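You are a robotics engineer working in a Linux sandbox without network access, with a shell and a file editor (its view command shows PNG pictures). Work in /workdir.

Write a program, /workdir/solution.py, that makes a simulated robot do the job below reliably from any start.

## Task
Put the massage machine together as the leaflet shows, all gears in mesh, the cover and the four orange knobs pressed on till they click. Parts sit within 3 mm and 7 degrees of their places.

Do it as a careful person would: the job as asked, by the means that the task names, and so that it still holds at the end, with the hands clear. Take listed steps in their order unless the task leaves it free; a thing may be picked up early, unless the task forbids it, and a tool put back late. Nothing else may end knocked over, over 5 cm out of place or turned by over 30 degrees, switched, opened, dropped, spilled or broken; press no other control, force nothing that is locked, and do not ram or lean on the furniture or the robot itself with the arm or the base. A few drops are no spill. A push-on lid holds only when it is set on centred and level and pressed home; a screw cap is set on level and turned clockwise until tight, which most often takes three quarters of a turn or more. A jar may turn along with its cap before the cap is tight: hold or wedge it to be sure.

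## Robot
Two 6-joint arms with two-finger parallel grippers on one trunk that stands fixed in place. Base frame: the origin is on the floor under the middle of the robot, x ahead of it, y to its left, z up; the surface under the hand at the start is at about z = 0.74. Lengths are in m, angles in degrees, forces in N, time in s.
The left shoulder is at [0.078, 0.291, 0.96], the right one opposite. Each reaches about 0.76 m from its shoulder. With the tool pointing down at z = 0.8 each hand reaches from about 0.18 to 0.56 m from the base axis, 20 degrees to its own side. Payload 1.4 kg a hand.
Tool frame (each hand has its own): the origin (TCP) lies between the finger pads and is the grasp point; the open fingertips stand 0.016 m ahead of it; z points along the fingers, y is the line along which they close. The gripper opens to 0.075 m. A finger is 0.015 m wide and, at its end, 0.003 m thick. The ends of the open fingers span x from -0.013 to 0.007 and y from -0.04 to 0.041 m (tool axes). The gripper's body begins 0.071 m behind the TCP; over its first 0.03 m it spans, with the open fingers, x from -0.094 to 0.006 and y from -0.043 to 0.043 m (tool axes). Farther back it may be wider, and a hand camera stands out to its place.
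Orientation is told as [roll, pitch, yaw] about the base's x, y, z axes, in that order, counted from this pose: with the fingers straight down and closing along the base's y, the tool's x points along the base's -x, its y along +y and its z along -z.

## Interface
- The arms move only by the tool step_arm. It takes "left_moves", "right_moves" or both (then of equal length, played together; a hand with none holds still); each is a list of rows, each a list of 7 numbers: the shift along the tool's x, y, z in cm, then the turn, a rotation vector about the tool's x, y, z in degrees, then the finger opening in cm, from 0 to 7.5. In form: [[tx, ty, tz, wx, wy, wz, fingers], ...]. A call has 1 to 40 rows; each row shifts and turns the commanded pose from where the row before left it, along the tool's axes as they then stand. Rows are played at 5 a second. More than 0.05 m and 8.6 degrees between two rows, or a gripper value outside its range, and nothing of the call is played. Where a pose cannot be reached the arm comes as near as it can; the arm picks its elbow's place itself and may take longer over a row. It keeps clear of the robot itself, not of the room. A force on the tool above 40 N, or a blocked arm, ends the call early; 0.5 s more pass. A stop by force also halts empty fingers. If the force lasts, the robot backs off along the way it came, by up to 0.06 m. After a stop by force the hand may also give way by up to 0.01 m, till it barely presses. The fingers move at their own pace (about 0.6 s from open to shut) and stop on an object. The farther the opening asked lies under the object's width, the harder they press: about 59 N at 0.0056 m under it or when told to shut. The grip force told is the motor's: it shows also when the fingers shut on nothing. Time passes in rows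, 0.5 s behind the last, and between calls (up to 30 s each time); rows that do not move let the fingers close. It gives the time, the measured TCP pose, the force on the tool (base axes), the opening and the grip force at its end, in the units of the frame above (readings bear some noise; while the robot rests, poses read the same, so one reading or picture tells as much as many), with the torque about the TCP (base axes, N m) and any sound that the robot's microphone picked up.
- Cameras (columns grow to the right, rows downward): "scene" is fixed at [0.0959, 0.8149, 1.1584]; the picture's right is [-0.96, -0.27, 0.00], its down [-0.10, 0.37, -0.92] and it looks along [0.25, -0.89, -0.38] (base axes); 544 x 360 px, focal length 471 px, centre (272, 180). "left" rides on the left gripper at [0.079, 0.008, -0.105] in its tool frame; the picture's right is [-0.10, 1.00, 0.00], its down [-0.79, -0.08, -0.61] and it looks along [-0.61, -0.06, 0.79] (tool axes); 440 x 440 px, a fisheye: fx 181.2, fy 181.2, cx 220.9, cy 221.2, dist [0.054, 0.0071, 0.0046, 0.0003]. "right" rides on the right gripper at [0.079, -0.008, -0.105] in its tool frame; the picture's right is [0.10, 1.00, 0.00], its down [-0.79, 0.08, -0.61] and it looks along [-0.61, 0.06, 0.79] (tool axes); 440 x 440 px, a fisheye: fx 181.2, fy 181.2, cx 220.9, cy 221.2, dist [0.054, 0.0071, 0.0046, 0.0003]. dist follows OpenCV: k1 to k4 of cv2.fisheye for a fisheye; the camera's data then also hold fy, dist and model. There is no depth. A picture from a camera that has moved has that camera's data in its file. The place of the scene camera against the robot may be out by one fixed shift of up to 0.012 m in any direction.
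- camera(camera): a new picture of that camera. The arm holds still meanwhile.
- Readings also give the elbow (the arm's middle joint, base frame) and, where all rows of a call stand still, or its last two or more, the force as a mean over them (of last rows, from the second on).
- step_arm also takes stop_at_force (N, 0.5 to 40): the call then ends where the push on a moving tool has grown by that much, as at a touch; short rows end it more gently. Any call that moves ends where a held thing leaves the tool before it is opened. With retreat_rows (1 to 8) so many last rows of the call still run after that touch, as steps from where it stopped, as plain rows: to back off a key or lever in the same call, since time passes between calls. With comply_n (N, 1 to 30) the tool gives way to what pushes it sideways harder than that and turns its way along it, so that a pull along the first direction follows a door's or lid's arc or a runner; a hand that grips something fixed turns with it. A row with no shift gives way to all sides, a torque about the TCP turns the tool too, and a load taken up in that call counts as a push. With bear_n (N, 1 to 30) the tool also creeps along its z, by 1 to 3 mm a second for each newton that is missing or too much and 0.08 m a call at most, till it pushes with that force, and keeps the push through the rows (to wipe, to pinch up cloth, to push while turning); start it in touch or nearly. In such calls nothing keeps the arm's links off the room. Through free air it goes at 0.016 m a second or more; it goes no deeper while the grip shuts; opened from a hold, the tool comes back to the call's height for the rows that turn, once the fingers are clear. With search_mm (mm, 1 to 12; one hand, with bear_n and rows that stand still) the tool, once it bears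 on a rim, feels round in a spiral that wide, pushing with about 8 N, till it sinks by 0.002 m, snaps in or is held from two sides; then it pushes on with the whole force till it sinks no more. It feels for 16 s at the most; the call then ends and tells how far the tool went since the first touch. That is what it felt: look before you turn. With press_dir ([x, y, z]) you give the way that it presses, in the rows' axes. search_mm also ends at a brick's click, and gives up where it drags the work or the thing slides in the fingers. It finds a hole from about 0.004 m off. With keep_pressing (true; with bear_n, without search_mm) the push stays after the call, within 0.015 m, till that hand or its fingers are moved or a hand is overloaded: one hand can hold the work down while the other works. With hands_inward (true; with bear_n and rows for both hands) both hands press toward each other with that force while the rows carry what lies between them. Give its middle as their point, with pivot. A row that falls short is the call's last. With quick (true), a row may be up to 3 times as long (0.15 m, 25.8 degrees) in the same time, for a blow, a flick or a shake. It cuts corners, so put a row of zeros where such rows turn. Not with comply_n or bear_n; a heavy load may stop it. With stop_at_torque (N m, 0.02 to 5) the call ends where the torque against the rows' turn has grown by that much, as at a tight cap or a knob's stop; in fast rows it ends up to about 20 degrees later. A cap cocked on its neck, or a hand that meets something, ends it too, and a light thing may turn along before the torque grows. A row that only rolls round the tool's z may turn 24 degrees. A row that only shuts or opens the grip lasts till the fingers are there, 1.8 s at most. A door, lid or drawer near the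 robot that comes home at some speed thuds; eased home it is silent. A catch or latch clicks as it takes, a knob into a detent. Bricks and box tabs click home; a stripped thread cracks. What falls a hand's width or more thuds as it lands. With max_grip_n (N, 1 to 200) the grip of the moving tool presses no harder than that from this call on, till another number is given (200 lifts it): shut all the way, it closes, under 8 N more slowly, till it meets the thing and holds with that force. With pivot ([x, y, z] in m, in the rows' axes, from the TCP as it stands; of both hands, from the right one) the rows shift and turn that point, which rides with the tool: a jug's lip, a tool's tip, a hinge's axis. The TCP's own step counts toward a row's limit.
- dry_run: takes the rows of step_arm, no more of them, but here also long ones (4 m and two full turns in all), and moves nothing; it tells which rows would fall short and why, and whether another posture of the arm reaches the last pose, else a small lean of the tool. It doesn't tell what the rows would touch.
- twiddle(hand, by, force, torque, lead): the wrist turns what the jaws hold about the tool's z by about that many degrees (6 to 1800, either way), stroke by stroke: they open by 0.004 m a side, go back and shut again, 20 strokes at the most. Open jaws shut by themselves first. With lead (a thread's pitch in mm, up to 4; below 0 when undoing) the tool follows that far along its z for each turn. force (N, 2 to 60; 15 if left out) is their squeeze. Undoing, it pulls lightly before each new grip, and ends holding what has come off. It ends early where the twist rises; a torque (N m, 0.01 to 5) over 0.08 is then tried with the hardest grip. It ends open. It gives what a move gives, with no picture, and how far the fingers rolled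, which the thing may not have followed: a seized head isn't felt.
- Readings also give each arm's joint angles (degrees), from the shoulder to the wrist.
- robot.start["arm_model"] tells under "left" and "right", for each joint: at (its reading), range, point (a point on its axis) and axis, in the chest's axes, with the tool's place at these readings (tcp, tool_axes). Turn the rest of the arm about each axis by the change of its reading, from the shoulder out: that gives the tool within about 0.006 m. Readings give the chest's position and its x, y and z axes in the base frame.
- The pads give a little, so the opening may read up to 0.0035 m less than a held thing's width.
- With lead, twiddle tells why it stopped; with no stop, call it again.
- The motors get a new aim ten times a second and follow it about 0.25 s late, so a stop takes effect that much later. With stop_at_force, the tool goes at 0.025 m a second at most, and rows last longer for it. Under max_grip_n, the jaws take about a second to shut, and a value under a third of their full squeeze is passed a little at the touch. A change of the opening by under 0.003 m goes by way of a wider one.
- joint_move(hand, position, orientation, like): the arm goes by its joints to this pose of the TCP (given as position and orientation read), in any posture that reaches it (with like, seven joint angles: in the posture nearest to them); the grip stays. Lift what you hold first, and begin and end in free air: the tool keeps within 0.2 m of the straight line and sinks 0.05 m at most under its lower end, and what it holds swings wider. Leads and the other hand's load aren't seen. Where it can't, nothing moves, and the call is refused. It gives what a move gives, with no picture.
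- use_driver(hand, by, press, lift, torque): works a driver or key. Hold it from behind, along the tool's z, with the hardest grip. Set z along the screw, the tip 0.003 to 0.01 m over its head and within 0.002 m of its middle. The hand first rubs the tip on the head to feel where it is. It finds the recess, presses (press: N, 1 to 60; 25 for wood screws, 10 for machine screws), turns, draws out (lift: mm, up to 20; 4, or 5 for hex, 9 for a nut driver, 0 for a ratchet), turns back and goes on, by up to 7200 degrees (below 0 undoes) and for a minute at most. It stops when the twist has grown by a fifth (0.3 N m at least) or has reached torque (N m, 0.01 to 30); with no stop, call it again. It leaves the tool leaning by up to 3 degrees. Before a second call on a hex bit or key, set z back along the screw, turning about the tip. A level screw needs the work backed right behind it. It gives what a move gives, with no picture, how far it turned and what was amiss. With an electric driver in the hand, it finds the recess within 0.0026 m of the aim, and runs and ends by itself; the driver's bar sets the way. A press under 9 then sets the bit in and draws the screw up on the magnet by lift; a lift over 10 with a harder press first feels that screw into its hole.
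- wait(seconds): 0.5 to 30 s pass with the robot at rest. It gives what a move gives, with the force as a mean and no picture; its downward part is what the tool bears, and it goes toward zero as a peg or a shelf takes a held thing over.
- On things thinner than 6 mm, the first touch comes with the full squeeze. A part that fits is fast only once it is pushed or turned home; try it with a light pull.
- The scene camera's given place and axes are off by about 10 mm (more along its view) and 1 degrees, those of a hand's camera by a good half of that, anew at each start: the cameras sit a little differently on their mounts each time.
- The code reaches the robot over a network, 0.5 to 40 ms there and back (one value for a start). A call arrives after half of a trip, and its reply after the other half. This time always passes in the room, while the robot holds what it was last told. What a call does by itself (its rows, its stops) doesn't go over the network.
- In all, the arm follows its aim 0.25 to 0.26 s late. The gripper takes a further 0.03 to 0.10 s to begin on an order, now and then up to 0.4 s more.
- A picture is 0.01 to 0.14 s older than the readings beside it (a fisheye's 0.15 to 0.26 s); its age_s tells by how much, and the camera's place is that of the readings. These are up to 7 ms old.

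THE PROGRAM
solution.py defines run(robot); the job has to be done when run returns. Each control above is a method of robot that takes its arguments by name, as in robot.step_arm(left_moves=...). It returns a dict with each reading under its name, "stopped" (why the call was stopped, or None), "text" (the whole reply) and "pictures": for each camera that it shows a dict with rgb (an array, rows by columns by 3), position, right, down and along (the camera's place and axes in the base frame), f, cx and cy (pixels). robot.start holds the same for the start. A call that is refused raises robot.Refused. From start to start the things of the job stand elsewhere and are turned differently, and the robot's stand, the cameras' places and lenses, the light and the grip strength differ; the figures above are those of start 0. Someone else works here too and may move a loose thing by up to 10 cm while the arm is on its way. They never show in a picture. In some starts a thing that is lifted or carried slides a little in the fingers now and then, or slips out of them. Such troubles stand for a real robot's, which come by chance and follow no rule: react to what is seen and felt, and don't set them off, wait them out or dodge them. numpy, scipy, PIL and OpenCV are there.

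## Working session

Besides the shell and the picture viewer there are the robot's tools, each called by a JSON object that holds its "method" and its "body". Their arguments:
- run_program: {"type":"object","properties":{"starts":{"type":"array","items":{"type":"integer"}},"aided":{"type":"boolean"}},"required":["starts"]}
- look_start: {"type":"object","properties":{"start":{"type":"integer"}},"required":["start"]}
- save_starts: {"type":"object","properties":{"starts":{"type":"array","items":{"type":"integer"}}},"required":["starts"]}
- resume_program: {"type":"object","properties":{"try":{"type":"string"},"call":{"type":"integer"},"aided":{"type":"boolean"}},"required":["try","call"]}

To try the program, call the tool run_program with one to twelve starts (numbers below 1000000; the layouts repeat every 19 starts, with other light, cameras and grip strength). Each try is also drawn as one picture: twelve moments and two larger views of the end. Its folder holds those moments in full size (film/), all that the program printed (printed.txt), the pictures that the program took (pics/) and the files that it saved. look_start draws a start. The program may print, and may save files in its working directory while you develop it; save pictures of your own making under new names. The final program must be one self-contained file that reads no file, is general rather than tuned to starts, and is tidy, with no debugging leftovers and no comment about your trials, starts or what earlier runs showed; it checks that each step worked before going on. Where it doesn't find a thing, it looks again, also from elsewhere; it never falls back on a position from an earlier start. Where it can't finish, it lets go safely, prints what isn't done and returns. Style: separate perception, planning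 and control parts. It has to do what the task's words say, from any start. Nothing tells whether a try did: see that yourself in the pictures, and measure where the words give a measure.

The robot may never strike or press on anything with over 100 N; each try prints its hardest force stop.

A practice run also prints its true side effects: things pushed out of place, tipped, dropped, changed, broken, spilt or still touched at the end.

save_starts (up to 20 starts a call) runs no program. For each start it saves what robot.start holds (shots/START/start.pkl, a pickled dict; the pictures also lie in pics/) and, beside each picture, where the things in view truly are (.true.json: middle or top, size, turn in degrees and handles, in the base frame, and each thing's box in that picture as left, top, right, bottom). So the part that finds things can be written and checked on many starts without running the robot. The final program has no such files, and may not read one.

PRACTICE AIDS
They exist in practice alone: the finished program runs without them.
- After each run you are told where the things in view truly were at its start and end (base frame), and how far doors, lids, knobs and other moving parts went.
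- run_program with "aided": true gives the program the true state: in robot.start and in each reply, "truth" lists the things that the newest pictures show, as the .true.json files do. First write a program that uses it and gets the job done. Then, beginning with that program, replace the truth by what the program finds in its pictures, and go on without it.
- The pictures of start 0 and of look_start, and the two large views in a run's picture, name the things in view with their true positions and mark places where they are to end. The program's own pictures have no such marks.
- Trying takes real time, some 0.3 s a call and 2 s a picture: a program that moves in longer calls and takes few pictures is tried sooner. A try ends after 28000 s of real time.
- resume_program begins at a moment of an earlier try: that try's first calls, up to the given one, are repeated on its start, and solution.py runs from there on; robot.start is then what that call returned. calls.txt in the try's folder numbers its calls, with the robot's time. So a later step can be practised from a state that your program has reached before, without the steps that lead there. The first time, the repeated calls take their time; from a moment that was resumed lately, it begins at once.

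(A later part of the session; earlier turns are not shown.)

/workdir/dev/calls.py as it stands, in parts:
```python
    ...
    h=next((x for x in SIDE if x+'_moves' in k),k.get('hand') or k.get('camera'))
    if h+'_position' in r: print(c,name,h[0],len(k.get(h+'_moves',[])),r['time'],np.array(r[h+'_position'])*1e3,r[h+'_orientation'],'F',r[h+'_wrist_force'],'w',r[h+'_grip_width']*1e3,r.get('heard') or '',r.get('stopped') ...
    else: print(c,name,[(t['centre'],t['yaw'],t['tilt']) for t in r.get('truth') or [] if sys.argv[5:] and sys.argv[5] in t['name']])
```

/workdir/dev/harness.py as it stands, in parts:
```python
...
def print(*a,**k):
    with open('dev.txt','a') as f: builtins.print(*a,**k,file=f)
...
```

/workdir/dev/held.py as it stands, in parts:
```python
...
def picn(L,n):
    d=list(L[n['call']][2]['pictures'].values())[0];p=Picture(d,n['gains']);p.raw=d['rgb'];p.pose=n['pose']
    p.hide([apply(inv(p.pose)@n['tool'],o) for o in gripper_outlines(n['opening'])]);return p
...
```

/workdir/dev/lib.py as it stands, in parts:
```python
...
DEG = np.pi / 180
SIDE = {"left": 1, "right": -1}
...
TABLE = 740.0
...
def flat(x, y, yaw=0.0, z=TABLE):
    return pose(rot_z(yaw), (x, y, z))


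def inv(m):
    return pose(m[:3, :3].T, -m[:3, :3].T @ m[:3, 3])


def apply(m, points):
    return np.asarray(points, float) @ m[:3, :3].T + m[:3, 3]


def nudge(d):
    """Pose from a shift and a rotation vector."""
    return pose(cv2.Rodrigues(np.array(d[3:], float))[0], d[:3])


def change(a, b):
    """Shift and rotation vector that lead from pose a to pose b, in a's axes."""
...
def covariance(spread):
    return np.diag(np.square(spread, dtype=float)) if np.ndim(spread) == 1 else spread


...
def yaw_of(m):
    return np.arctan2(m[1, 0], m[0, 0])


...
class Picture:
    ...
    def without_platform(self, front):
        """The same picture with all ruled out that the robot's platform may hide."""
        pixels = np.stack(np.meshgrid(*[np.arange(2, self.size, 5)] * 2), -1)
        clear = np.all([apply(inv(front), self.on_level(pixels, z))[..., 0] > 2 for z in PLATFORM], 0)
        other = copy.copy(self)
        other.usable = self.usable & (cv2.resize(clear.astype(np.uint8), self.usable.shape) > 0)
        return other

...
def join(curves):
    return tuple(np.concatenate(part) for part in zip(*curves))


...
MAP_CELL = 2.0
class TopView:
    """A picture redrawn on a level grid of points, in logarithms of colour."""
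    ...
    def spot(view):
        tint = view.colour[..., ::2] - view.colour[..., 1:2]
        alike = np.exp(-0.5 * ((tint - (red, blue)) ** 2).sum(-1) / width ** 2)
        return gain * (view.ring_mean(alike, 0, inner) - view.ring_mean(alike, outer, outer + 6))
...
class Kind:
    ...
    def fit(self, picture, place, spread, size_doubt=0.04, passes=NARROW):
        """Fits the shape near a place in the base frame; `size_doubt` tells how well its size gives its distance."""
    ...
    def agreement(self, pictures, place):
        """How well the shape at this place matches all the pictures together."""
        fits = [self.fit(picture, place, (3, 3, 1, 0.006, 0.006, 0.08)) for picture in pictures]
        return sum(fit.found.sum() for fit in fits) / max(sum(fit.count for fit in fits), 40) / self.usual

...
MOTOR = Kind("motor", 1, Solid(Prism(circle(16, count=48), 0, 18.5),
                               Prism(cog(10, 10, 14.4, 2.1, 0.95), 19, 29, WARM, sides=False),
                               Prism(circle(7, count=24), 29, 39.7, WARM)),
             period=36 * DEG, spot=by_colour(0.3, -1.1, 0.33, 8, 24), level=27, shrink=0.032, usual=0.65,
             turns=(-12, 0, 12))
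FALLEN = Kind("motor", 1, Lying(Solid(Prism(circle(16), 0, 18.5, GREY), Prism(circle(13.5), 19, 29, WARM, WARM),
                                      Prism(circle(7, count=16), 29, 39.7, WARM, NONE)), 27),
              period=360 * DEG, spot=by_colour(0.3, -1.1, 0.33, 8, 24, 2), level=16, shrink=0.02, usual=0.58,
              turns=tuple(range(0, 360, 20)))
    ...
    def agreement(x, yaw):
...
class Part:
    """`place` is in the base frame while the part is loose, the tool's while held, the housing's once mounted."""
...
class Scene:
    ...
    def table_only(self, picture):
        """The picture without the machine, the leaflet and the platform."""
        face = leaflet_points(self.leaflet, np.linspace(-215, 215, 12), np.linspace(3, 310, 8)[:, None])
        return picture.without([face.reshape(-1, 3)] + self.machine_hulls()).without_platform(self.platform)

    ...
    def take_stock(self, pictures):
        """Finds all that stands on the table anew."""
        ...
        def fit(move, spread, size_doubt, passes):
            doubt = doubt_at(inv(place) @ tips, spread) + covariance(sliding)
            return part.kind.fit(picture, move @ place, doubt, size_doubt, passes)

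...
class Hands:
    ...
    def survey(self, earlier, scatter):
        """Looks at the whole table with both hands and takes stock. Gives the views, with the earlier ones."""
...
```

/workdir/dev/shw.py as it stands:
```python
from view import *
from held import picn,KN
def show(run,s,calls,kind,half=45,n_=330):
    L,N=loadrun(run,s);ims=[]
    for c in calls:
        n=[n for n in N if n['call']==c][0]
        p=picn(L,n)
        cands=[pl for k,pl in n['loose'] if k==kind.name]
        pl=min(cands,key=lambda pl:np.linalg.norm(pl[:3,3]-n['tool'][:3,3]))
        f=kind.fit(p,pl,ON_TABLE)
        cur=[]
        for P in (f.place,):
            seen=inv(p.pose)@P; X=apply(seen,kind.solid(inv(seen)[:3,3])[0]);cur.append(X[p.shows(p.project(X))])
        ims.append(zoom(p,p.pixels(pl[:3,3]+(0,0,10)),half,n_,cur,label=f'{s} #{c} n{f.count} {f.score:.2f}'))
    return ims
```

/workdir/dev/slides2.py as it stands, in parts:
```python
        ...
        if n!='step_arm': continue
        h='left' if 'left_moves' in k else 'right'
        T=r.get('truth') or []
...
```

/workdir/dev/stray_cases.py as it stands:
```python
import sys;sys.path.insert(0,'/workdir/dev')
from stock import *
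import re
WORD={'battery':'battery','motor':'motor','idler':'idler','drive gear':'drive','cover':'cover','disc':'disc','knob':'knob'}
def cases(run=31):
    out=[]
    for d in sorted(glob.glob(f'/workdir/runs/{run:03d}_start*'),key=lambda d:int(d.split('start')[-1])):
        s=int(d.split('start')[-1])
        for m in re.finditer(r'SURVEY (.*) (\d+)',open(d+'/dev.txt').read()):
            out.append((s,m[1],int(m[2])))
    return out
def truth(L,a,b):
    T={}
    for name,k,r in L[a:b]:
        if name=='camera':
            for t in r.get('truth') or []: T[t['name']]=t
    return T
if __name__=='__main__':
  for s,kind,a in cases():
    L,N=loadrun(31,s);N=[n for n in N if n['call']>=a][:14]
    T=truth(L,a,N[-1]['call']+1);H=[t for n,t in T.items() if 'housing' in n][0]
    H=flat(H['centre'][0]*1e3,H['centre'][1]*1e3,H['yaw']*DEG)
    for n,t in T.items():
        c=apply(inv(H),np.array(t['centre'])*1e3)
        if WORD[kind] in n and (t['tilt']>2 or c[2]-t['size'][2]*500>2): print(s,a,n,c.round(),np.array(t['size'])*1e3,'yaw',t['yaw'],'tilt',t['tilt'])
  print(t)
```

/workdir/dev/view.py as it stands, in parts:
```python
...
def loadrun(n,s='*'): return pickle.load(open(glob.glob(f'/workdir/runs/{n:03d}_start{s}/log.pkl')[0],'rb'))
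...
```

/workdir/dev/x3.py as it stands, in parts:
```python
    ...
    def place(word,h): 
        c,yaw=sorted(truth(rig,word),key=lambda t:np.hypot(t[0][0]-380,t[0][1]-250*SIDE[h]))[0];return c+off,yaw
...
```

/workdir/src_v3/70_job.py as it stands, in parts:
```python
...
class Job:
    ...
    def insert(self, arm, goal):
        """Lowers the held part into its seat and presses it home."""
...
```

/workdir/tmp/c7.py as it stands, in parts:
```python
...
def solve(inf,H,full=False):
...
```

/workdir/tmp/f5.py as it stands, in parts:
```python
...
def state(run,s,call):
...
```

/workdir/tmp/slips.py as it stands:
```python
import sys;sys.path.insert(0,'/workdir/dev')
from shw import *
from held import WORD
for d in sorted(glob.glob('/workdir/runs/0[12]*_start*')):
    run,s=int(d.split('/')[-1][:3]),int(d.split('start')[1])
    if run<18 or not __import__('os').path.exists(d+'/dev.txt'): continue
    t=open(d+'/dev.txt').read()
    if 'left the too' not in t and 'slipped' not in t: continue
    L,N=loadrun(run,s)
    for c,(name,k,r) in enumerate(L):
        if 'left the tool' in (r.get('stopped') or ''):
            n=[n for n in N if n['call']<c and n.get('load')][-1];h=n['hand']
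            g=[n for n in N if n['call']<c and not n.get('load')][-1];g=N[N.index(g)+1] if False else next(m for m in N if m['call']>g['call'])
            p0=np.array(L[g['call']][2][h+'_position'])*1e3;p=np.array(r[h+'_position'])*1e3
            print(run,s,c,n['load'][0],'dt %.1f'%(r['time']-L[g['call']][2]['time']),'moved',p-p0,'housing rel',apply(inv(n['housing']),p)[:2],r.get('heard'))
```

View /workdir/tmp/a.png

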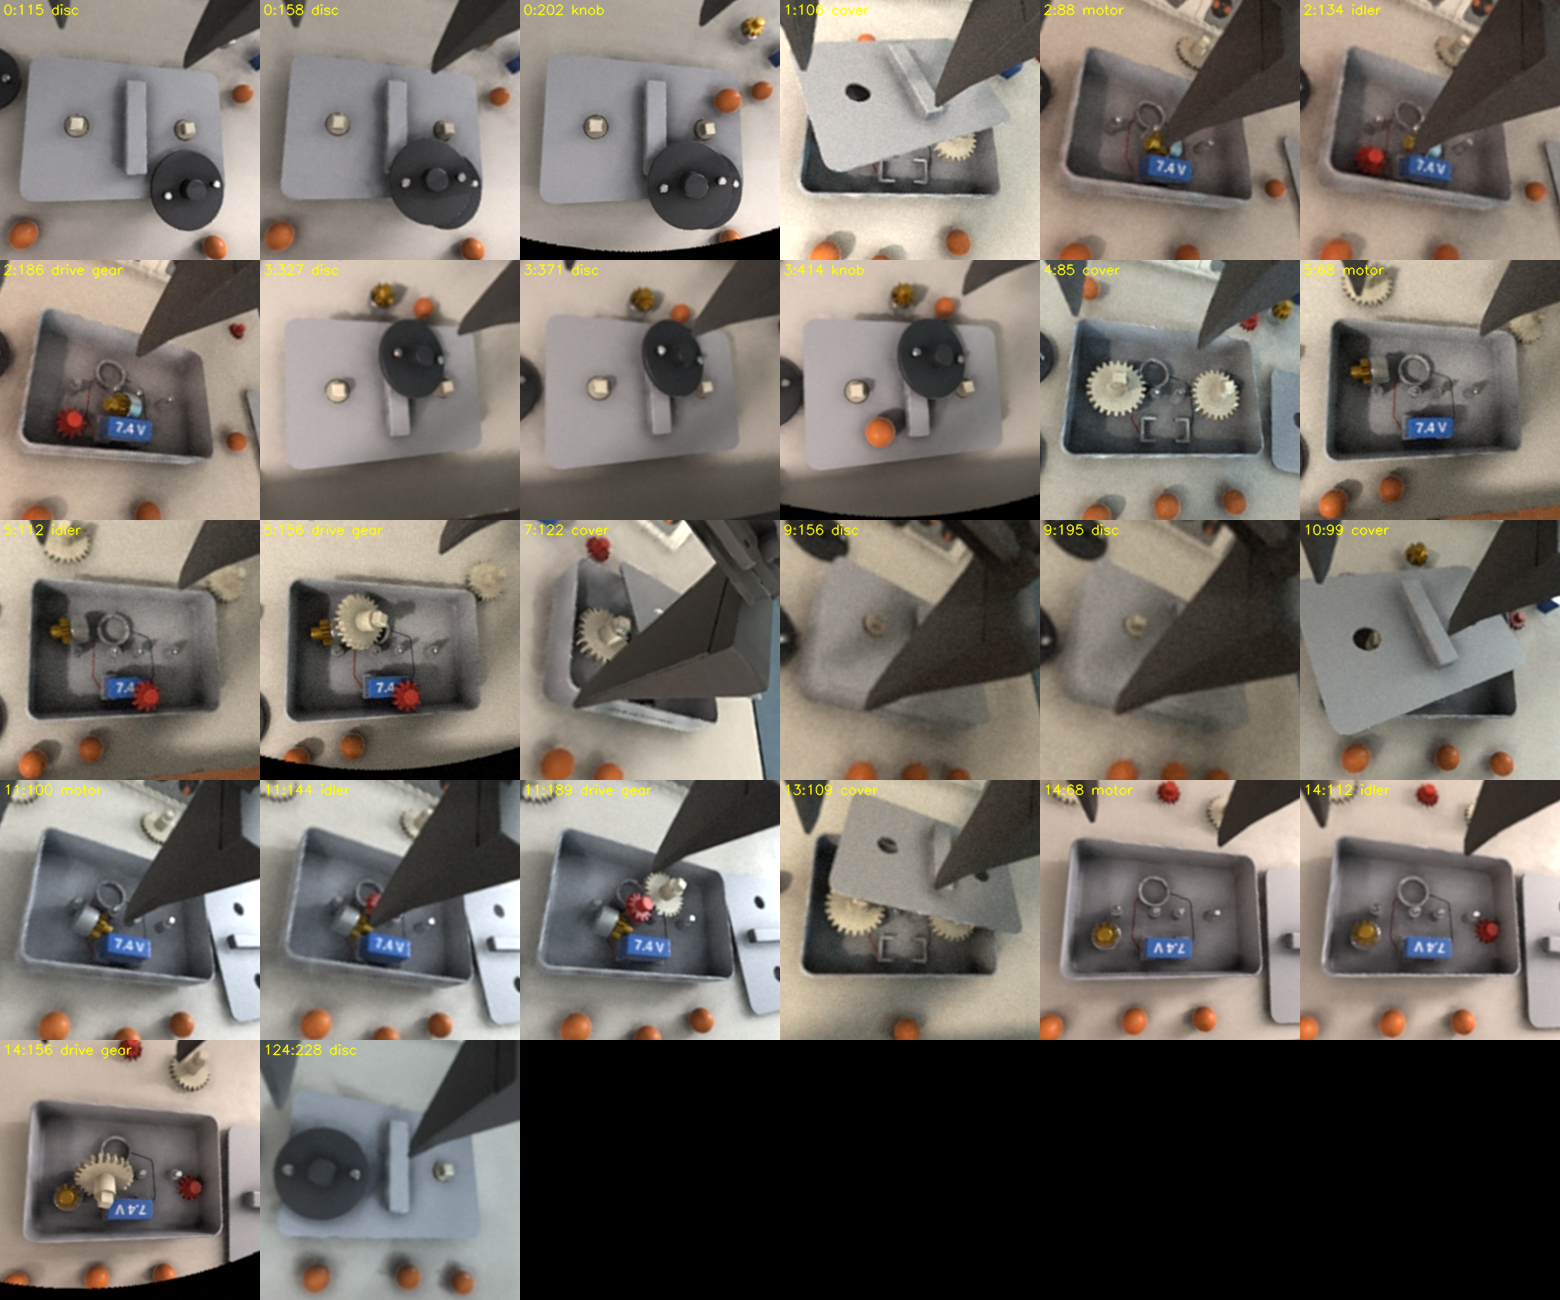

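```bash
cd /workdir; export OMP_NUM_THREADS=1 OPENBLAS_NUM_THREADS=1; cat dev/slips.py; for r in 21 22 23 24 25 27 28 30 31; do echo "== $r"; python dev/slips.py $r 2>&1 | cut -c1-220 | head -12; done
```

```text
import sys,os;sys.path.insert(0,'/workdir/dev')
from shw import *
for d in sorted(glob.glob('/workdir/runs/0*_start*')):
    run,s=int(d.split('/')[-1][:3]),int(d.split('start')[1])
    if run<int(sys.argv[1]) or not os.path.exists(d+'/dev.txt'): continue
    t=open(d+'/dev.txt').read()
    if 'left the too' not in t and 'slipped' not in t: continue
    L,N=loadrun(run,s)
    for c,(name,k,r) in enumerate(L):
        if 'left the tool' in (r.get('stopped') or ''):
            n=[n for n in N if n['call']<c and n.get('load')][-1];h=n['hand']
            g=max(i for i in range(c) if L[i][1].get(h+'_moves') and L[i][1][h+'_moves'][0][6]==0 and L[i-1][2].get(h+'_finger_force',0)<10 and not (L[i-1][1].get(h+'_moves') and L[i-1][1][h+'_moves'][0][6]==0) and L[i-1][0]=='step_arm')
            p0=np.array(L[g][2][h+'_position'])*1e3;p=np.array(r[h+'_position'])*1e3
            print(run,s,c,n['load'][0],'dt %.1f'%(r['time']-L[g][2]['time']),'moved',p-p0,'housing rel',apply(inv(n['housing']),p)[:2],r.get('heard'),'grip',L[g][2][h+'_finger_force'])
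== 21
21 11 188 cover dt 4.0 moved [28.3 61.8 82.5] housing rel [169.12  41.91] None grip 55.9
21 3 350 cover dt 2.8 moved [ 2.9  0.3 32.8] housing rel [245.36 -58.64] None grip 56.6
22 1 291 disc dt 4.0 moved [-61.3   8.9  81.5] housing rel [-235.77    7.68] None grip 51.5
22 2 293 disc dt 3.9 moved [42.9 22.2 84.2] housing rel [103.26 -85.05] None grip 51.0
24 20 241 disc dt 3.8 moved [-53.8   6.2  81.5] housing rel [-235.46   15.63] None grip 51.5
24 20 282 disc dt 3.8 moved [-49.3   7.2  82.9] housing rel [-232.19   18.73] None grip 50.8
25 40 218 cover dt 4.1 moved [ 78.8 115.1  71.8] housing rel [212.65  42.08] None grip 51.1
25 46 62 motor dt 4.4 moved [-39.5 -14.   75.5] housing rel [-33.17 110.45] None grip 50.7
25 63 225 disc dt 4.0 moved [ 24.8 -93.6  98.6] housing rel [-90.24 -53.75] None grip 50.9
28 103 63 motor dt 2.7 moved [ 0.  -1.  26.3] housing rel [-44.48 151.79] None grip 51.3
30 124 224 disc dt 6.4 moved [  98.7 -164.5   90.9] housing rel [-60.01   7.63] None grip 57.4
31 3 39 knob dt 4.9 moved [ 217.7 -108.6  121.3] housing rel [38.58 91.  ] None grip 57.7
== 22
22 1 291 disc dt 4.0 moved [-61.3   8.9  81.5] housing rel [-235.77    7.68] None grip 51.5
22 2 293 disc dt 3.9 moved [42.9 22.2 84.2] housing rel [103.26 -85.05] None grip 51.0
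24 20 241 disc dt 3.8 moved [-53.8   6.2  81.5] housing rel [-235.46   15.63] None grip 51.5
24 20 282 disc dt 3.8 moved [-49.3   7.2  82.9] housing rel [-232.19   18.73] None grip 50.8
25 40 218 cover dt 4.1 moved [ 78.8 115.1  71.8] housing rel [212.65  42.08] None grip 51.1
25 46 62 motor dt 4.4 moved [-39.5 -14.   75.5] housing rel [-33.17 110.45] None grip 50.7
25 63 225 disc dt 4.0 moved [ 24.8 -93.6  98.6] housing rel [-90.24 -53.75] None grip 50.9
28 103 63 motor dt 2.7 moved [ 0.  -1.  26.3] housing rel [-44.48 151.79] None grip 51.3
30 124 224 disc dt 6.4 moved [  98.7 -164.5   90.9] housing rel [-60.01   7.63] None grip 57.4
31 3 39 knob dt 4.9 moved [ 217.7 -108.6  121.3] housing rel [38.58 91.  ] None grip 57.7
== 23
24 20 241 disc dt 3.8 moved [-53.8   6.2  81.5] housing rel [-235.46   15.63] None grip 51.5
24 20 282 disc dt 3.8 moved [-49.3   7.2  82.9] housing rel [-232.19   18.73] None grip 50.8
25 40 218 cover dt 4.1 moved [ 78.8 115.1  71.8] housing rel [212.65  42.08] None grip 51.1
25 46 62 motor dt 4.4 moved [-39.5 -14.   75.5] housing rel [-33.17 110.45] None grip 50.7
25 63 225 disc dt 4.0 moved [ 24.8 -93.6  98.6] housing rel [-90.24 -53.75] None grip 50.9
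28 103 63 motor dt 2.7 moved [ 0.  -1.  26.3] housing rel [-44.48 151.79] None grip 51.3
30 124 224 disc dt 6.4 moved [  98.7 -164.5   90.9] housing rel [-60.01   7.63] None grip 57.4
31 3 39 knob dt 4.9 moved [ 217.7 -108.6  121.3] housing rel [38.58 91.  ] None grip 57.7
== 24
24 20 241 disc dt 3.8 moved [-53.8   6.2  81.5] housing rel [-235.46   15.63] None grip 51.5
24 20 282 disc dt 3.8 moved [-49.3   7.2  82.9] housing rel [-232.19   18.73] None grip 50.8
25 40 218 cover dt 4.1 moved [ 78.8 115.1  71.8] housing rel [212.65  42.08] None grip 51.1
25 46 62 motor dt 4.4 moved [-39.5 -14.   75.5] housing rel [-33.17 110.45] None grip 50.7
25 63 225 disc dt 4.0 moved [ 24.8 -93.6  98.6] housing rel [-90.24 -53.75] None grip 50.9
28 103 63 motor dt 2.7 moved [ 0.  -1.  26.3] housing rel [-44.48 151.79] None grip 51.3
30 124 224 disc dt 6.4 moved [  98.7 -164.5   90.9] housing rel [-60.01   7.63] None grip 57.4
31 3 39 knob dt 4.9 moved [ 217.7 -108.6  121.3] housing rel [38.58 91.  ] None grip 57.7
== 25
25 40 218 cover dt 4.1 moved [ 78.8 115.1  71.8] housing rel [212.65  42.08] None grip 51.1
25 46 62 motor dt 4.4 moved [-39.5 -14.   75.5] housing rel [-33.17 110.45] None grip 50.7
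25 63 225 disc dt 4.0 moved [ 24.8 -93.6  98.6] housing rel [-90.24 -53.75] None grip 50.9
28 103 63 motor dt 2.7 moved [ 0.  -1.  26.3] housing rel [-44.48 151.79] None grip 51.3
30 124 224 disc dt 6.4 moved [  98.7 -164.5   90.9] housing rel [-60.01   7.63] None grip 57.4
31 3 39 knob dt 4.9 moved [ 217.7 -108.6  121.3] housing rel [38.58 91.  ] None grip 57.7
== 27
28 103 63 motor dt 2.7 moved [ 0.  -1.  26.3] housing rel [-44.48 151.79] None grip 51.3
30 124 224 disc dt 6.4 moved [  98.7 -164.5   90.9] housing rel [-60.01   7.63] None grip 57.4
31 3 39 knob dt 4.9 moved [ 217.7 -108.6  121.3] housing rel [38.58 91.  ] None grip 57.7
== 28
28 103 63 motor dt 2.7 moved [ 0.  -1.  26.3] housing rel [-44.48 151.79] None grip 51.3
30 124 224 disc dt 6.4 moved [  98.7 -164.5   90.9] housing rel [-60.01   7.63] None grip 57.4
31 3 39 knob dt 4.9 moved [ 217.7 -108.6  121.3] housing rel [38.58 91.  ] None grip 57.7
== 30
30 124 224 disc dt 6.4 moved [  98.7 -164.5   90.9] housing rel [-60.01   7.63] None grip 57.4
31 3 39 knob dt 4.9 moved [ 217.7 -108.6  121.3] housing rel [38.58 91.  ] None grip 57.7
== 31
31 3 39 knob dt 4.9 moved [ 217.7 -108.6  121.3] housing rel [38.58 91.  ] None grip 57.7
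```

```bash
cd /workdir/dev; export OMP_NUM_THREADS=1 OPENBLAS_NUM_THREADS=1
cat > ../tmp/q3.py <<'E'
import sys;sys.path.insert(0,'/workdir/dev')
from stray_cases import *
import time
C={}
for run,(s,kind,a) in [(31,c) for c in cases()]+[(30,(124,'disc',228))]:
    L,N=loadrun(run,s);N=[n for n in N if n['call']>=a][:14]
    T=truth(L,a,N[-1]['call']+1);H=[t for n,t in T.items() if 'housing' in n]
    h=N[-1]['housing'];h0=N[0]['housing']
    print(s,a,kind,h0[:2,3],h[:2,3],round(yaw_of(h)/DEG),'true',H and (np.array(H[0]['centre'])*1e3,H[0]['yaw']),''.join('x' if n['seen'] else '.' for n in N))
E
python ../tmp/q3.py; grep -h stock ../runs/031_start*/dev.txt | sed 's/.*housing/housing/' | head -50
```

```text
0 115 disc [354.46  43.01] [354.54  43.68] -90 true (array([361.,  40., 765.]), -90.0) xxxxxxxxxxxxxx
0 158 disc [354.36  43.76] [354.3   43.75] -90 true (array([361.,  40., 765.]), -90.0) xxxxxxxxxxxxxx
0 202 knob [354.37  43.77] [354.31  43.99] -90 true (array([361.,  40., 765.]), -90.0) xxxxxxxxxxxxxx
1 106 cover [454.1   21.01] [454.04  21.02] -89 true (array([455.,  20., 765.]), -90.0) .........x....
2 88 motor [460.06 -47.45] [460.28 -47.21] -90 true (array([464., -48., 765.]), -90.0) xxxxxxxxxxxxxx
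2 134 idler [460.21 -47.22] [460.21 -47.64] -90 true (array([464., -48., 765.]), -90.0) xxxxxxxxxxxxxx
2 186 drive gear [459.92 -47.71] [460.04 -48.04] -90 true (array([464., -48., 765.]), -90.0) xxxxxxxxxxxxxx
3 327 disc [308.33  56.45] [308.43  56.53] -87 true (array([312.,  49., 765.]), -88.0) xxx...xxxxxxxx
3 371 disc [308.44  56.57] [308.45  56.67] -86 true (array([312.,  49., 765.]), -88.0) xxxx..xxxxxxxx
3 414 knob [308.49  56.73] [308.49  56.81] -86 true (array([312.,  49., 765.]), -88.0) xxxxx.xxxxxxxx
4 85 cover [414.23  40.51] [414.36  41.09] -89 true (array([409.,  40., 765.]), -89.0) xxxxxxxxxxxxxx
5 68 motor [344.08  42.23] [344.1   42.41] -89 true (array([345.,  38., 765.]), -89.0) xxxxxxxxxxxxxx
5 112 idler [344.16  42.46] [344.25  42.76] -89 true (array([345.,  38., 765.]), -89.0) xxxxxxxxxxxxxx
5 156 drive gear [343.91  42.76] [343.85  42.94] -89 true (array([345.,  38., 765.]), -89.0) xxxxxxxxxxxxxx
7 122 cover [ 450.13 -205.07] [ 450.35 -204.7 ] -88 true (array([ 453., -203.,  765.]), -88.0) .xxxx.xx.x...x
9 156 disc [ 510.04 -111.3 ] [ 510.07 -111.09] -88 true (array([ 508., -111.,  765.]), -88.0) xxxxxxxxxxxxxx
9 195 disc [ 510.15 -111.14] [ 510.26 -111.2 ] -88 true (array([ 508., -111.,  765.]), -88.0) .xxxxxx.xxxxxx
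10 99 cover [404.01 -11.11] [404.05 -11.13] -90 true (array([411., -10., 765.]), -90.0) .........x....
11 100 motor [448.4  -52.64] [447.92 -52.48] -91 true (array([454., -46., 765.]), -90.0) xxxxxxxxxxxxxx
11 144 idler [447.99 -52.53] [447.59 -52.52] -91 true (array([454., -46., 765.]), -90.0) xxxxxxxxxxxxxx
11 189 drive gear [447.73 -52.5 ] [447.43 -52.62] -91 true (array([454., -46., 765.]), -90.0) xxxxxxxxxxxxxx
13 109 cover [367.41  -8.47] [367.4   -8.59] -90 true (array([361., -10., 765.]), -90.0) .xx....xxx...x
14 68 motor [398.35  79.45] [398.69  79.41] -90 true (array([405.,  78., 765.]), -90.0) xxxx.xxxxxxxxx
14 112 idler [398.85  79.39] [398.6   79.45] -90 true (array([405.,  78., 765.]), -90.0) xxxxxxxxxxxxxx
14 156 drive gear [398.53  79.51] [400.49  81.06] -90 true (array([405.,  78., 765.]), -90.0) xxxxxxxxxxxxxx
124 228 disc [403.94 -10.94] [404.33 -10.78] -90 true [] xxxxxxxxxxxxxx
housing [353.9  43.6] -90 missing []
housing [354.5  43.7] -90 missing ['disc']
housing [354.3  43.8] -90 missing ['disc']
housing [354.3  44. ] -90 missing ['disc', 'knob']
housing [453.4  20.8] -89 missing []
housing [454.  21.] -89 missing ['cover', 'knob']
housing [404.2 -11.1] -90 missing []
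housing [404.1 -11.1] -90 missing ['cover']
housing [447.3 -51.8] -91 missing []
housing [447.9 -52.5] -91 missing []
housing [447.6 -52.5] -91 missing ['motor', 'idler']
housing [447.4 -52.6] -91 missing ['idler', 'drive gear']
housing [367.   -7.4] -90 missing []
housing [367.4  -8.6] -90 missing ['idler', 'cover', 'knob']
housing [399.   79.6] -90 missing []
housing [398.7  79.4] -90 missing []
housing [398.6  79.4] -90 missing ['motor', 'idler']
housing [400.5  81.1] -90 missing ['idler', 'drive gear']
housing [459.8 -47.3] -90 missing []
housing [460.3 -47.2] -90 missing []
housing [460.2 -47.6] -90 missing ['idler']
housing [460. -48.] -90 missing ['motor', 'idler', 'drive gear']
housing [307.5  55.9] -87 missing []
housing [307.5  56.1] -87 missing ['knob']
housing [307.8  56. ] -87 missing ['knob']
housing [308.   55.9] -87 missing ['knob']
housing [308.3  56.2] -87 missing ['knob']
housing [308.4  56.3] -87 missing ['knob']
housing [308.4  56.3] -87 missing ['knob']
housing [308.4  56.5] -87 missing ['disc', 'knob']
housing [308.5  56.7] -86 missing ['disc', 'knob']
housing [308.5  56.8] -86 missing ['disc', 'knob']
housing [414.3  40.8] -89 missing []
housing [414.4  41.1] -89 missing []
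housing [343.7  42.4] -89 missing []
housing [344.1  42.4] -89 missing []
housing [344.3  42.8] -89 missing ['idler']
housing [343.9  42.9] -89 missing ['idler', 'drive gear']
housing [ 450.5 -205. ] -88 missing []
housing [ 450.4 -204.7] -88 missing ['cover']
housing [ 510.9 -110.6] -87 missing []
housing [ 510.1 -111.1] -88 missing []
housing [ 510.3 -111.2] -88 missing []
```

```bash
cd /workdir/dev; export OMP_NUM_THREADS=1 OPENBLAS_NUM_THREADS=1; cat > ../tmp/q4.py <<'E'
import sys;sys.path.insert(0,'/workdir/dev')
from stray_cases import *
from multiprocessing import Pool
def one(c):
    run,(s,kind,a)=c
    sc,P=survey(run,s,a)
    pickle.dump((sc.leaflet,sc.platform),open(f'/workdir/tmp/lp_{run}_{s}_{a}.pkl','wb'))
    L,N=loadrun(run,s);N=[n for n in N if n['call']>=a][:14]
    T=truth(L,a,N[-1]['call']+1)
    Q=[sc.table_only(p) for p in P];out=[]
    for k,pl in [n for n in loadrun(run,s)[1] if n['call']>N[-1]['call']][0]['loose'] if [n for n in loadrun(run,s)[1] if n['call']>N[-1]['call']] else (sc.take_stock(P),[(p.kind.name,p.place) for p in sc.loose])[1]:
        K=KN[k];ag=K.agreement(Q,pl)
        if K is MOTOR: ag=max(ag,FALLEN.agreement(Q,pl))
        d=min([np.linalg.norm(np.array(t['centre'][:2])*1e3-pl[:2,3]) for n,t in T.items() if WORD[k] in n]+[999])
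        out.append('%s%s %.2f'%(k[:3],'!' if d>25 and T else '',ag)+(str(pl[:2,3].round()) if d>25 and T or ag<.55 else ''))
    return f'{s} {a} '+' '.join(out)
with Pool(2) as p:
    for r in p.imap(one,[(31,c) for c in cases()]+[(30,(124,'disc',228))]): print(r,flush=True)
E
time python ../tmp/q4.py
```

```text
0 115 bat 0.99 mot 1.00 idl! 0.83[555. 239.] idl 0.85 dis! 1.20[417. 217.] kno 1.49 kno! 1.52[226. 227.] kno! 1.45[240. 156.] kno! 1.35[210. -74.]
0 158 bat 1.00 mot 0.99 idl! 0.87[554. 238.] idl 0.81 kno 1.49 kno! 1.45[240. 156.] kno! 1.49[225. 227.] kno! 1.36[210. -75.]
0 202 bat 0.95 mot 0.96 idl 0.87 idl! 0.75[ 682. -157.] kno 1.48 kno! 1.42[226. 227.] kno! 1.17[209. -76.]
1 106 bat 0.99 mot 1.04 idl! 0.88[574. 364.] idl 0.93 dis 1.09 dis! 1.13[518. 255.] kno! 1.46[322.  98.] kno 1.46 kno! 1.44[307.  43.]
2 88 mot! 0.61[164. 380.] idl! 0.95[471. 250.] idl 0.86 dri! 0.83[602. 204.] dri 0.86 cov 1.06 dis! 1.17[484. 127.] dis 1.15 kno 1.46 kno! 1.39[323.  33.] kno! 1.44[ 424. -242.] kno! 1.45[327. -84.]
2 134 mot! 0.37[ 244. -497.] idl 0.78 dri 0.88 dri! 0.84[603. 204.] cov 1.05 dis! 1.19[484. 125.] dis 1.14 kno 1.46 kno! 1.41[324.  33.] kno! 1.42[327. -84.] kno! 1.48[ 422. -243.]
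2 186 mot! 0.56[410. 113.] idl 0.89 dri! 0.81[602. 204.] cov 1.05 dis! 1.15[485. 125.] dis 1.14 kno! 1.44[ 424. -242.] kno! 1.42[325.  32.] kno 1.46 kno! 1.44[328. -84.]
3 327 bat 0.97 mot 0.90 idl 0.87 idl! 0.86[467. 227.] dis 1.10 kno! 1.48[531. 292.] kno! 1.45[201. 218.] kno 1.39
3 371 bat 0.96 mot 0.92 idl! 0.87[467. 227.] idl 0.84 dis 1.09 kno! 1.46[531. 292.] kno! 1.46[199. 219.] kno 1.35
3 414 bat 0.94 mot 0.89 idl! 0.86[467. 227.] idl 0.88 dis 1.07 kno! 1.44[200. 220.] kno 1.32
4 85 bat 1.00 mot 0.99 idl! 0.93[416. 363.] idl 0.87 cov 1.15 dis! 1.22[450. 219.] dis 1.19 kno! 1.32[556. 146.] kno 1.35 kno! 1.35[278. 111.] kno! 1.33[287.  36.]
5 68 mot! 0.79[259. 306.] idl 0.94 idl! 0.93[491. 293.] dri 1.17 dri! 1.03[489. 120.] cov 1.06 dis! 1.17[392. 314.] dis 1.12 kno 1.46 kno! 1.39[217. 146.] kno! 1.24[230.  83.] kno! 1.40[259. 307.]
5 112 mot! 0.44[157. 384.] idl! 0.92[491. 292.] dri 1.11 dri! 1.03[490. 121.] cov 1.03 dis! 1.16[393. 314.] dis 1.10 kno! 1.43[261. 305.] kno! 1.40[218. 145.] kno 1.46 kno! 1.36[230.  83.]
5 156 mot! 0.52[ 147. -205.] idl! 0.93[490. 292.] dri 0.97 cov 1.06 dis! 1.16[392. 314.] dis 1.12 kno 1.45 kno! 1.37[218. 145.] kno! 1.39[259. 305.] kno! 1.31[230.  83.]
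7 122 bat 1.04 mot 1.10 idl! 1.06[491. 170.] idl 0.96 dis 1.24 dis! 1.23[487.  24.] kno! 1.52[397. -17.] kno! 1.50[328.  -4.] kno 1.48 kno! 1.47[ 311. -177.]
9 156 bat 0.88 mot 0.87 idl! 0.90[440.  79.] idl 0.76 dis! 1.00[659.   9.] dis 0.77 kno! 1.42[576. 174.] kno! 1.43[370. -75.] kno 1.38 kno! 1.36[ 379. -141.]
9 195 bat 0.81 mot 0.93 idl! 0.88[440.  79.] idl 0.83 dis! 1.02[659.   9.] dis 0.76 kno! 1.46[576. 174.] kno! 1.44[370. -76.] kno 1.39 kno! 1.41[ 379. -140.]
10 99 bat 0.98 mot 0.85 idl! 0.93[426. 273.] idl 1.03 dis 1.03 dis! 0.83[423. 179.] kno! 1.40[586. 198.] kno 1.46 kno! 1.39[285. -44.] kno! 1.24[289.  59.]
11 100 mot! 0.72[ 328. -137.] idl 1.00 idl! 0.97[584. 183.] dri 0.98 dri! 0.90[610. 100.] cov 0.93 dis 1.21 dis! 1.19[474. 168.] kno! 1.50[324.  13.] kno! 1.48[310. -63.] kno! 1.52[368. 195.] kno 1.44
11 144 idl! 0.98[584. 183.] dri 0.98 dri! 0.95[609.  99.] cov 0.92 dis 1.20 dis! 1.19[473. 169.] kno! 1.48[307. -63.] kno 1.44 kno! 1.47[320.  13.] kno! 1.50[368. 195.]
11 189 mot! 0.74[ 328. -139.] idl! 0.98[585. 182.] dri! 0.91[610. 100.] cov 0.92 dis 1.19 dis! 1.17[473. 168.] kno! 1.47[309. -62.] kno! 1.48[323.  14.] kno 1.42 kno! 1.51[368. 195.]
13 109 bat 0.99 mot 1.02 idl 0.90 dis! 1.15[427. 330.] dis 1.11 kno! 1.41[233. -16.] kno! 1.40[347. 303.] kno! 1.41[387. 151.]
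14 68 mot! 0.66[272.  30.] idl 0.99 idl! 0.93[580.  74.] dri 1.02 dri! 0.88[573. 204.] cov 0.98 dis! 1.16[476. 304.] dis 1.16 kno! 1.51[270. 205.] kno! 1.50[326. 323.] kno! 1.50[272. 115.] kno 1.48
14 112 idl! 0.96[579.  73.] dri 1.05 dri! 0.90[572. 202.] cov 1.00 dis 1.14 dis! 1.14[476. 303.] kno! 1.52[326. 322.] kno 1.49 kno! 1.50[271. 204.] kno! 1.49[271. 115.]
14 156 mot! 0.76[271.  24.] idl! 0.96[579.  75.] dri 0.95 cov 0.94 dis 1.14 dis! 1.12[477. 304.] kno! 1.50[270. 205.] kno! 1.49[273. 115.] kno 1.50 kno! 1.50[326. 323.]
124 228 dis 1.07 kno 1.44 kno 1.30 kno 1.22 kno 1.19
real	1m58.632s
user	3m47.442s
sys	0m3.456s
```

```bash
cd /workdir/dev; export OMP_NUM_THREADS=1 OPENBLAS_NUM_THREADS=1; cat > stray_try.py <<'E'
import sys;sys.path.insert(0,'/workdir/dev')
from stray_cases import *
import time
from multiprocessing import Pool
SLOP=(1,1,1,.01,.01,.01)
def fit_all(kind,pictures,place,spread,passes):
    info,pull=1e-3*np.linalg.inv(covariance(spread)),np.zeros(6)
    for p in pictures:
        f=kind.fit(p,place,spread,.01,passes)
        w=np.linalg.solve(np.eye(6)+f.info@covariance(SLOP),f.info)*f.score**2
        info,pull=info+w,pull+w@change(place,f.place)
    return place@nudge(np.linalg.solve(info,pull))
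def marked(pictures,kind,low,high,z):
    axes=[np.arange(a-kind.solid.radius-15,b+kind.solid.radius+15,MAP_CELL) for a,b in zip(low,high)]
    points=np.stack(np.meshgrid(*axes,z+kind.level),-1)[:,:,0]
    views=[TopView(p,points) for p in pictures]
    signs=np.array([cv2.GaussianBlur(v.weight*np.maximum(kind.spot(v),0),(0,0),1) for v in views])
    marks=signs.sum(0)/(sum(v.weight for v in views)+.1)
    inside=((points[...,:2]>low)&(points[...,:2]<high)).all(-1)
    peaks=np.argwhere((marks==cv2.dilate(marks,np.ones((13,13))))&(marks>.1)&inside)
    return sorted([(marks[r,c],flat(*points[r,c,:2],0,z),[pictures[i] for i in np.argsort(-signs[:,r,c])]) for r,c in peaks],key=lambda m:-m[0])
def load(c):
    run,(s,kind,a)=c
    L,N0=loadrun(run,s);N=[n for n in N0 if n['call']>=a][:14]
    sc=Scene();h=N[-1]['housing'];sc.calibration.state[72:]=h[0,3],h[1,3],yaw_of(h)
    P=[picn(L,n) for n in N]
    sc.leaflet,sc.platform=pickle.load(open(f'/workdir/tmp/lp_{run}_{s}_{a}.pkl','rb'))
    sc.mounted=[Part(KN[k],pl) for k,pl in N[-1]['mounted']]
    i=max(i for i in range(a) if L[i][0]=='step_arm' and ('left the tool' in str(L[i][2]['stopped']) or i>1 and any(L[i][2][h+'_grip_width']>L[i-1][2].get(h+'_grip_width',1)+.004 and L[i-1][2].get(h+'_finger_force',0)>20 for h in SIDE)))
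    hand='left' if 'left_moves' in L[i][1] else 'right'
    return sc,P,np.array(L[i][2][hand+'_position'])*1e3,N[0]['housing']
ALL=[(31,c) for c in cases()]+[(30,(124,'disc',228))]
def one(c):
    sc,P,at,_=load(c);out=[]
    for kind in {'motor':[MOTOR,FALLEN],'cover':[]}.get(c[1][1],[KN[c[1][1]]]):
        M=sorted([m for z in range(0,76,15) for m in marked([p.without_platform(sc.platform) for p in P],kind,at[:2]-90,at[:2]+90,TABLE+z)[:2]],key=lambda m:-m[0])[:6]
        out.append(' '.join('%.2f%s'%(m[0],apply(inv(sc.housing),m[1][:3,3]).round().astype(int)) for m in M))
    return f'{c[1]} drop {apply(inv(sc.housing),at).round()} '+'\n       '.join(out)
if __name__=='__main__':
  with Pool(2) as p:
    for r in p.imap(one,ALL): print(r,flush=True)
E
time python stray_try.py
```

```text
(0, 'disc', 115) drop [ 63. -63. 120.] 0.75[ 59 -65  45] 0.75[ 59 -63  60] 0.60[ 63 -63  75] 0.50[ 59 -65  30] 0.40[ 65 -65  15] 0.32[ 63 -63   0]
(0, 'disc', 158) drop [ 31. -53. 111.] 0.51[ 38 -56  75] 0.45[ 66 -68  45] 0.45[ 60 -66  60] 0.41[ 24 -62  60] 0.35[ 46 -32  45] 0.34[ 74 -70  30]
(0, 'knob', 202) drop [ 84.  38. 123.] 0.84[84 31 60] 0.82[88 33 45] 0.51[76 27 75] 0.49[94 37 30] 0.31[106  43  15] 0.28[116  45   0]
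(1, 'cover', 106) drop [-1. 39. 99.] 
(2, 'motor', 88) drop [  5.  -8. 124.] 0.67[-14 -19  15] 0.61[-16 -17   0] 0.45[-10 -21  30] 0.31[  0 -25  45] 0.27[  6 -25  60] 0.23[ 12 -28  75]
       1.30[-17 -19  15] 1.25[-13 -21  30] 0.88[-19 -15   0] 0.78[ -7 -23  45] 0.58[  1 -25  60] 0.50[  7 -27  75]
(2, 'idler', 134) drop [-60. -37.  96.] 0.80[-58 -41  15] 0.80[-58 -37   0] 0.55[-60 -45  30] 0.41[-66 -47  45] 0.33[-66 -47  60] 0.29[-68 -47  75]
(2, 'drive gear', 186) drop [ -52. -200.   40.] 0.47[ -47 -281   45] 0.43[   1 -225   60] 0.43[   9 -223   45] 0.43[-115 -281   60] 0.43[   3 -227   75] 0.42[ -45 -259   75]
(3, 'disc', 327) drop [ 36.  26. 122.] 0.64[21 29 75] 0.59[19 31 60] 0.41[25 32 45] 0.32[32 24 30] 0.26[ 2 46 30] 0.26[41 31 15]
(3, 'disc', 371) drop [-73.   2. 120.] 0.83[-161    7    0] 0.78[-159    5   15] 0.68[-157    5   30] 0.58[-151    2   45] 0.47[-149    2   60] 0.39[-147    4   75]
(3, 'knob', 414) drop [-15. -51. 119.] 0.83[-40 -43  60] 0.80[-42 -43  45] 0.62[-42 -41  75] 0.59[-38 -43  30] 0.50[-34 -45  15] 0.41[-34 -47   0]
(4, 'cover', 85) drop [268. -38.  57.] 
(5, 'motor', 68) drop [-26.  48. 108.] 0.57[-79  22   0] 0.50[-75  20  15] 0.33[-73  20  30] 0.23[-71  16  45] 0.17[-69  10  60] 0.16[-111    6   60]
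       1.15[-78  23  15] 1.00[-80  23   0] 0.89[-74  20  30] 0.61[-72  18  45] 0.43[-72  14  60] 0.34[-112    7   75]
(5, 'idler', 112) drop [ 16. -49.  91.] 0.86[ 18 -53  45] 0.86[ 16 -55  30] 0.66[ 16 -57  15] 0.62[ 18 -51  60] 0.42[  8 -55   0] 0.39[ 26 -53  75]
(5, 'drive gear', 156) drop [-36.  33.  92.] 0.74[-31  30  45] 0.68[-30  32  30] 0.67[-34  36  15] 0.52[ -5 -13  30] 0.51[19 17 15] 0.48[ -3 -15  45]
(7, 'cover', 122) drop [ 59.  24. 106.] 
(9, 'disc', 156) drop [-94. -20. 112.] 0.68[-161  -17    0] 0.68[-162  -23   15] 0.65[-162  -27   30] 0.59[-168  -33   45] 0.51[-170  -39   60] 0.42[-175  -47   75]
(9, 'disc', 195) drop [-94. -20. 112.] 0.66[-162  -18    0] 0.66[-160  -24   15] 0.60[-162  -30   30] 0.50[-164  -37   45] 0.45[-169  -41   60] 0.39[-171  -47   75]
(10, 'cover', 99) drop [-32.  16. 111.] 
(11, 'motor', 100) drop [-66.  -8. 115.] 0.60[-29 -21   0] 0.48[-31 -25  15] 0.27[-17 -22  30] 0.27[ -9 -22  45] 0.26[ -1 -24  60] 0.25[  5 -26  75]
       1.20[-29 -22  15] 1.04[-29 -20   0] 0.81[-29 -24  30] 0.54[-13 -22  45] 0.53[  1 -26  75] 0.52[ -7 -24  60]
(11, 'idler', 144) drop [-25.   1.  86.] 0.74[-15  -1  30] 0.67[-17   3  15] 0.59[-11  -3  45] 0.47[-3 -7 60] 0.46[-19   7   0] 0.40[ 3 -9 75]
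(11, 'drive gear', 189) drop [ 4. 33. 87.] 1.05[29 34 15] 0.82[31 40  0] 0.63[29 30 30] 0.55[ -2 -16  30] 0.52[ -8 -18  45] 0.51[ 16 -20  15]
(13, 'cover', 109) drop [ 21.  37. 106.] 
(14, 'motor', 68) drop [-69. -27. 108.] 0.77[-72 -30   0] 0.69[-70 -30  15] 0.37[-68 -30  30] 0.25[-70 -26  45] 0.25[-40 -32  45] 0.23[-30 -32  60]
       1.55[-71 -29  15] 1.23[-69 -29  30] 1.19[-73 -29   0] 0.62[-69 -29  45] 0.52[-47 -31  45] 0.49[-37 -31  60]
(14, 'idler', 112) drop [ 80. -12.  87.] 0.69[ 86 -16   0] 0.67[ 86 -18  15] 0.47[ 86 -20  30] 0.36[ 90 -22  45] 0.32[ 90 -24  60] 0.27[ 92 -26  75]
(14, 'drive gear', 156) drop [-36.  -8.  87.] 0.64[-33 -21  60] 0.52[-15 -17  30] 0.52[-19 -17  45] 0.51[-27  35  60] 0.49[-33 -21  75] 0.47[-25  33  75]
(124, 'disc', 228) drop [-60.   7. 114.] 0.68[-74 -15  60] 0.60[-74 -17  75] 0.56[-74 -15  45] 0.41[-84  -7  30] 0.34[-80  -9  15] 0.31[-80  -9   0]
real	0m11.155s
user	0m20.262s
sys	0m0.887s
```

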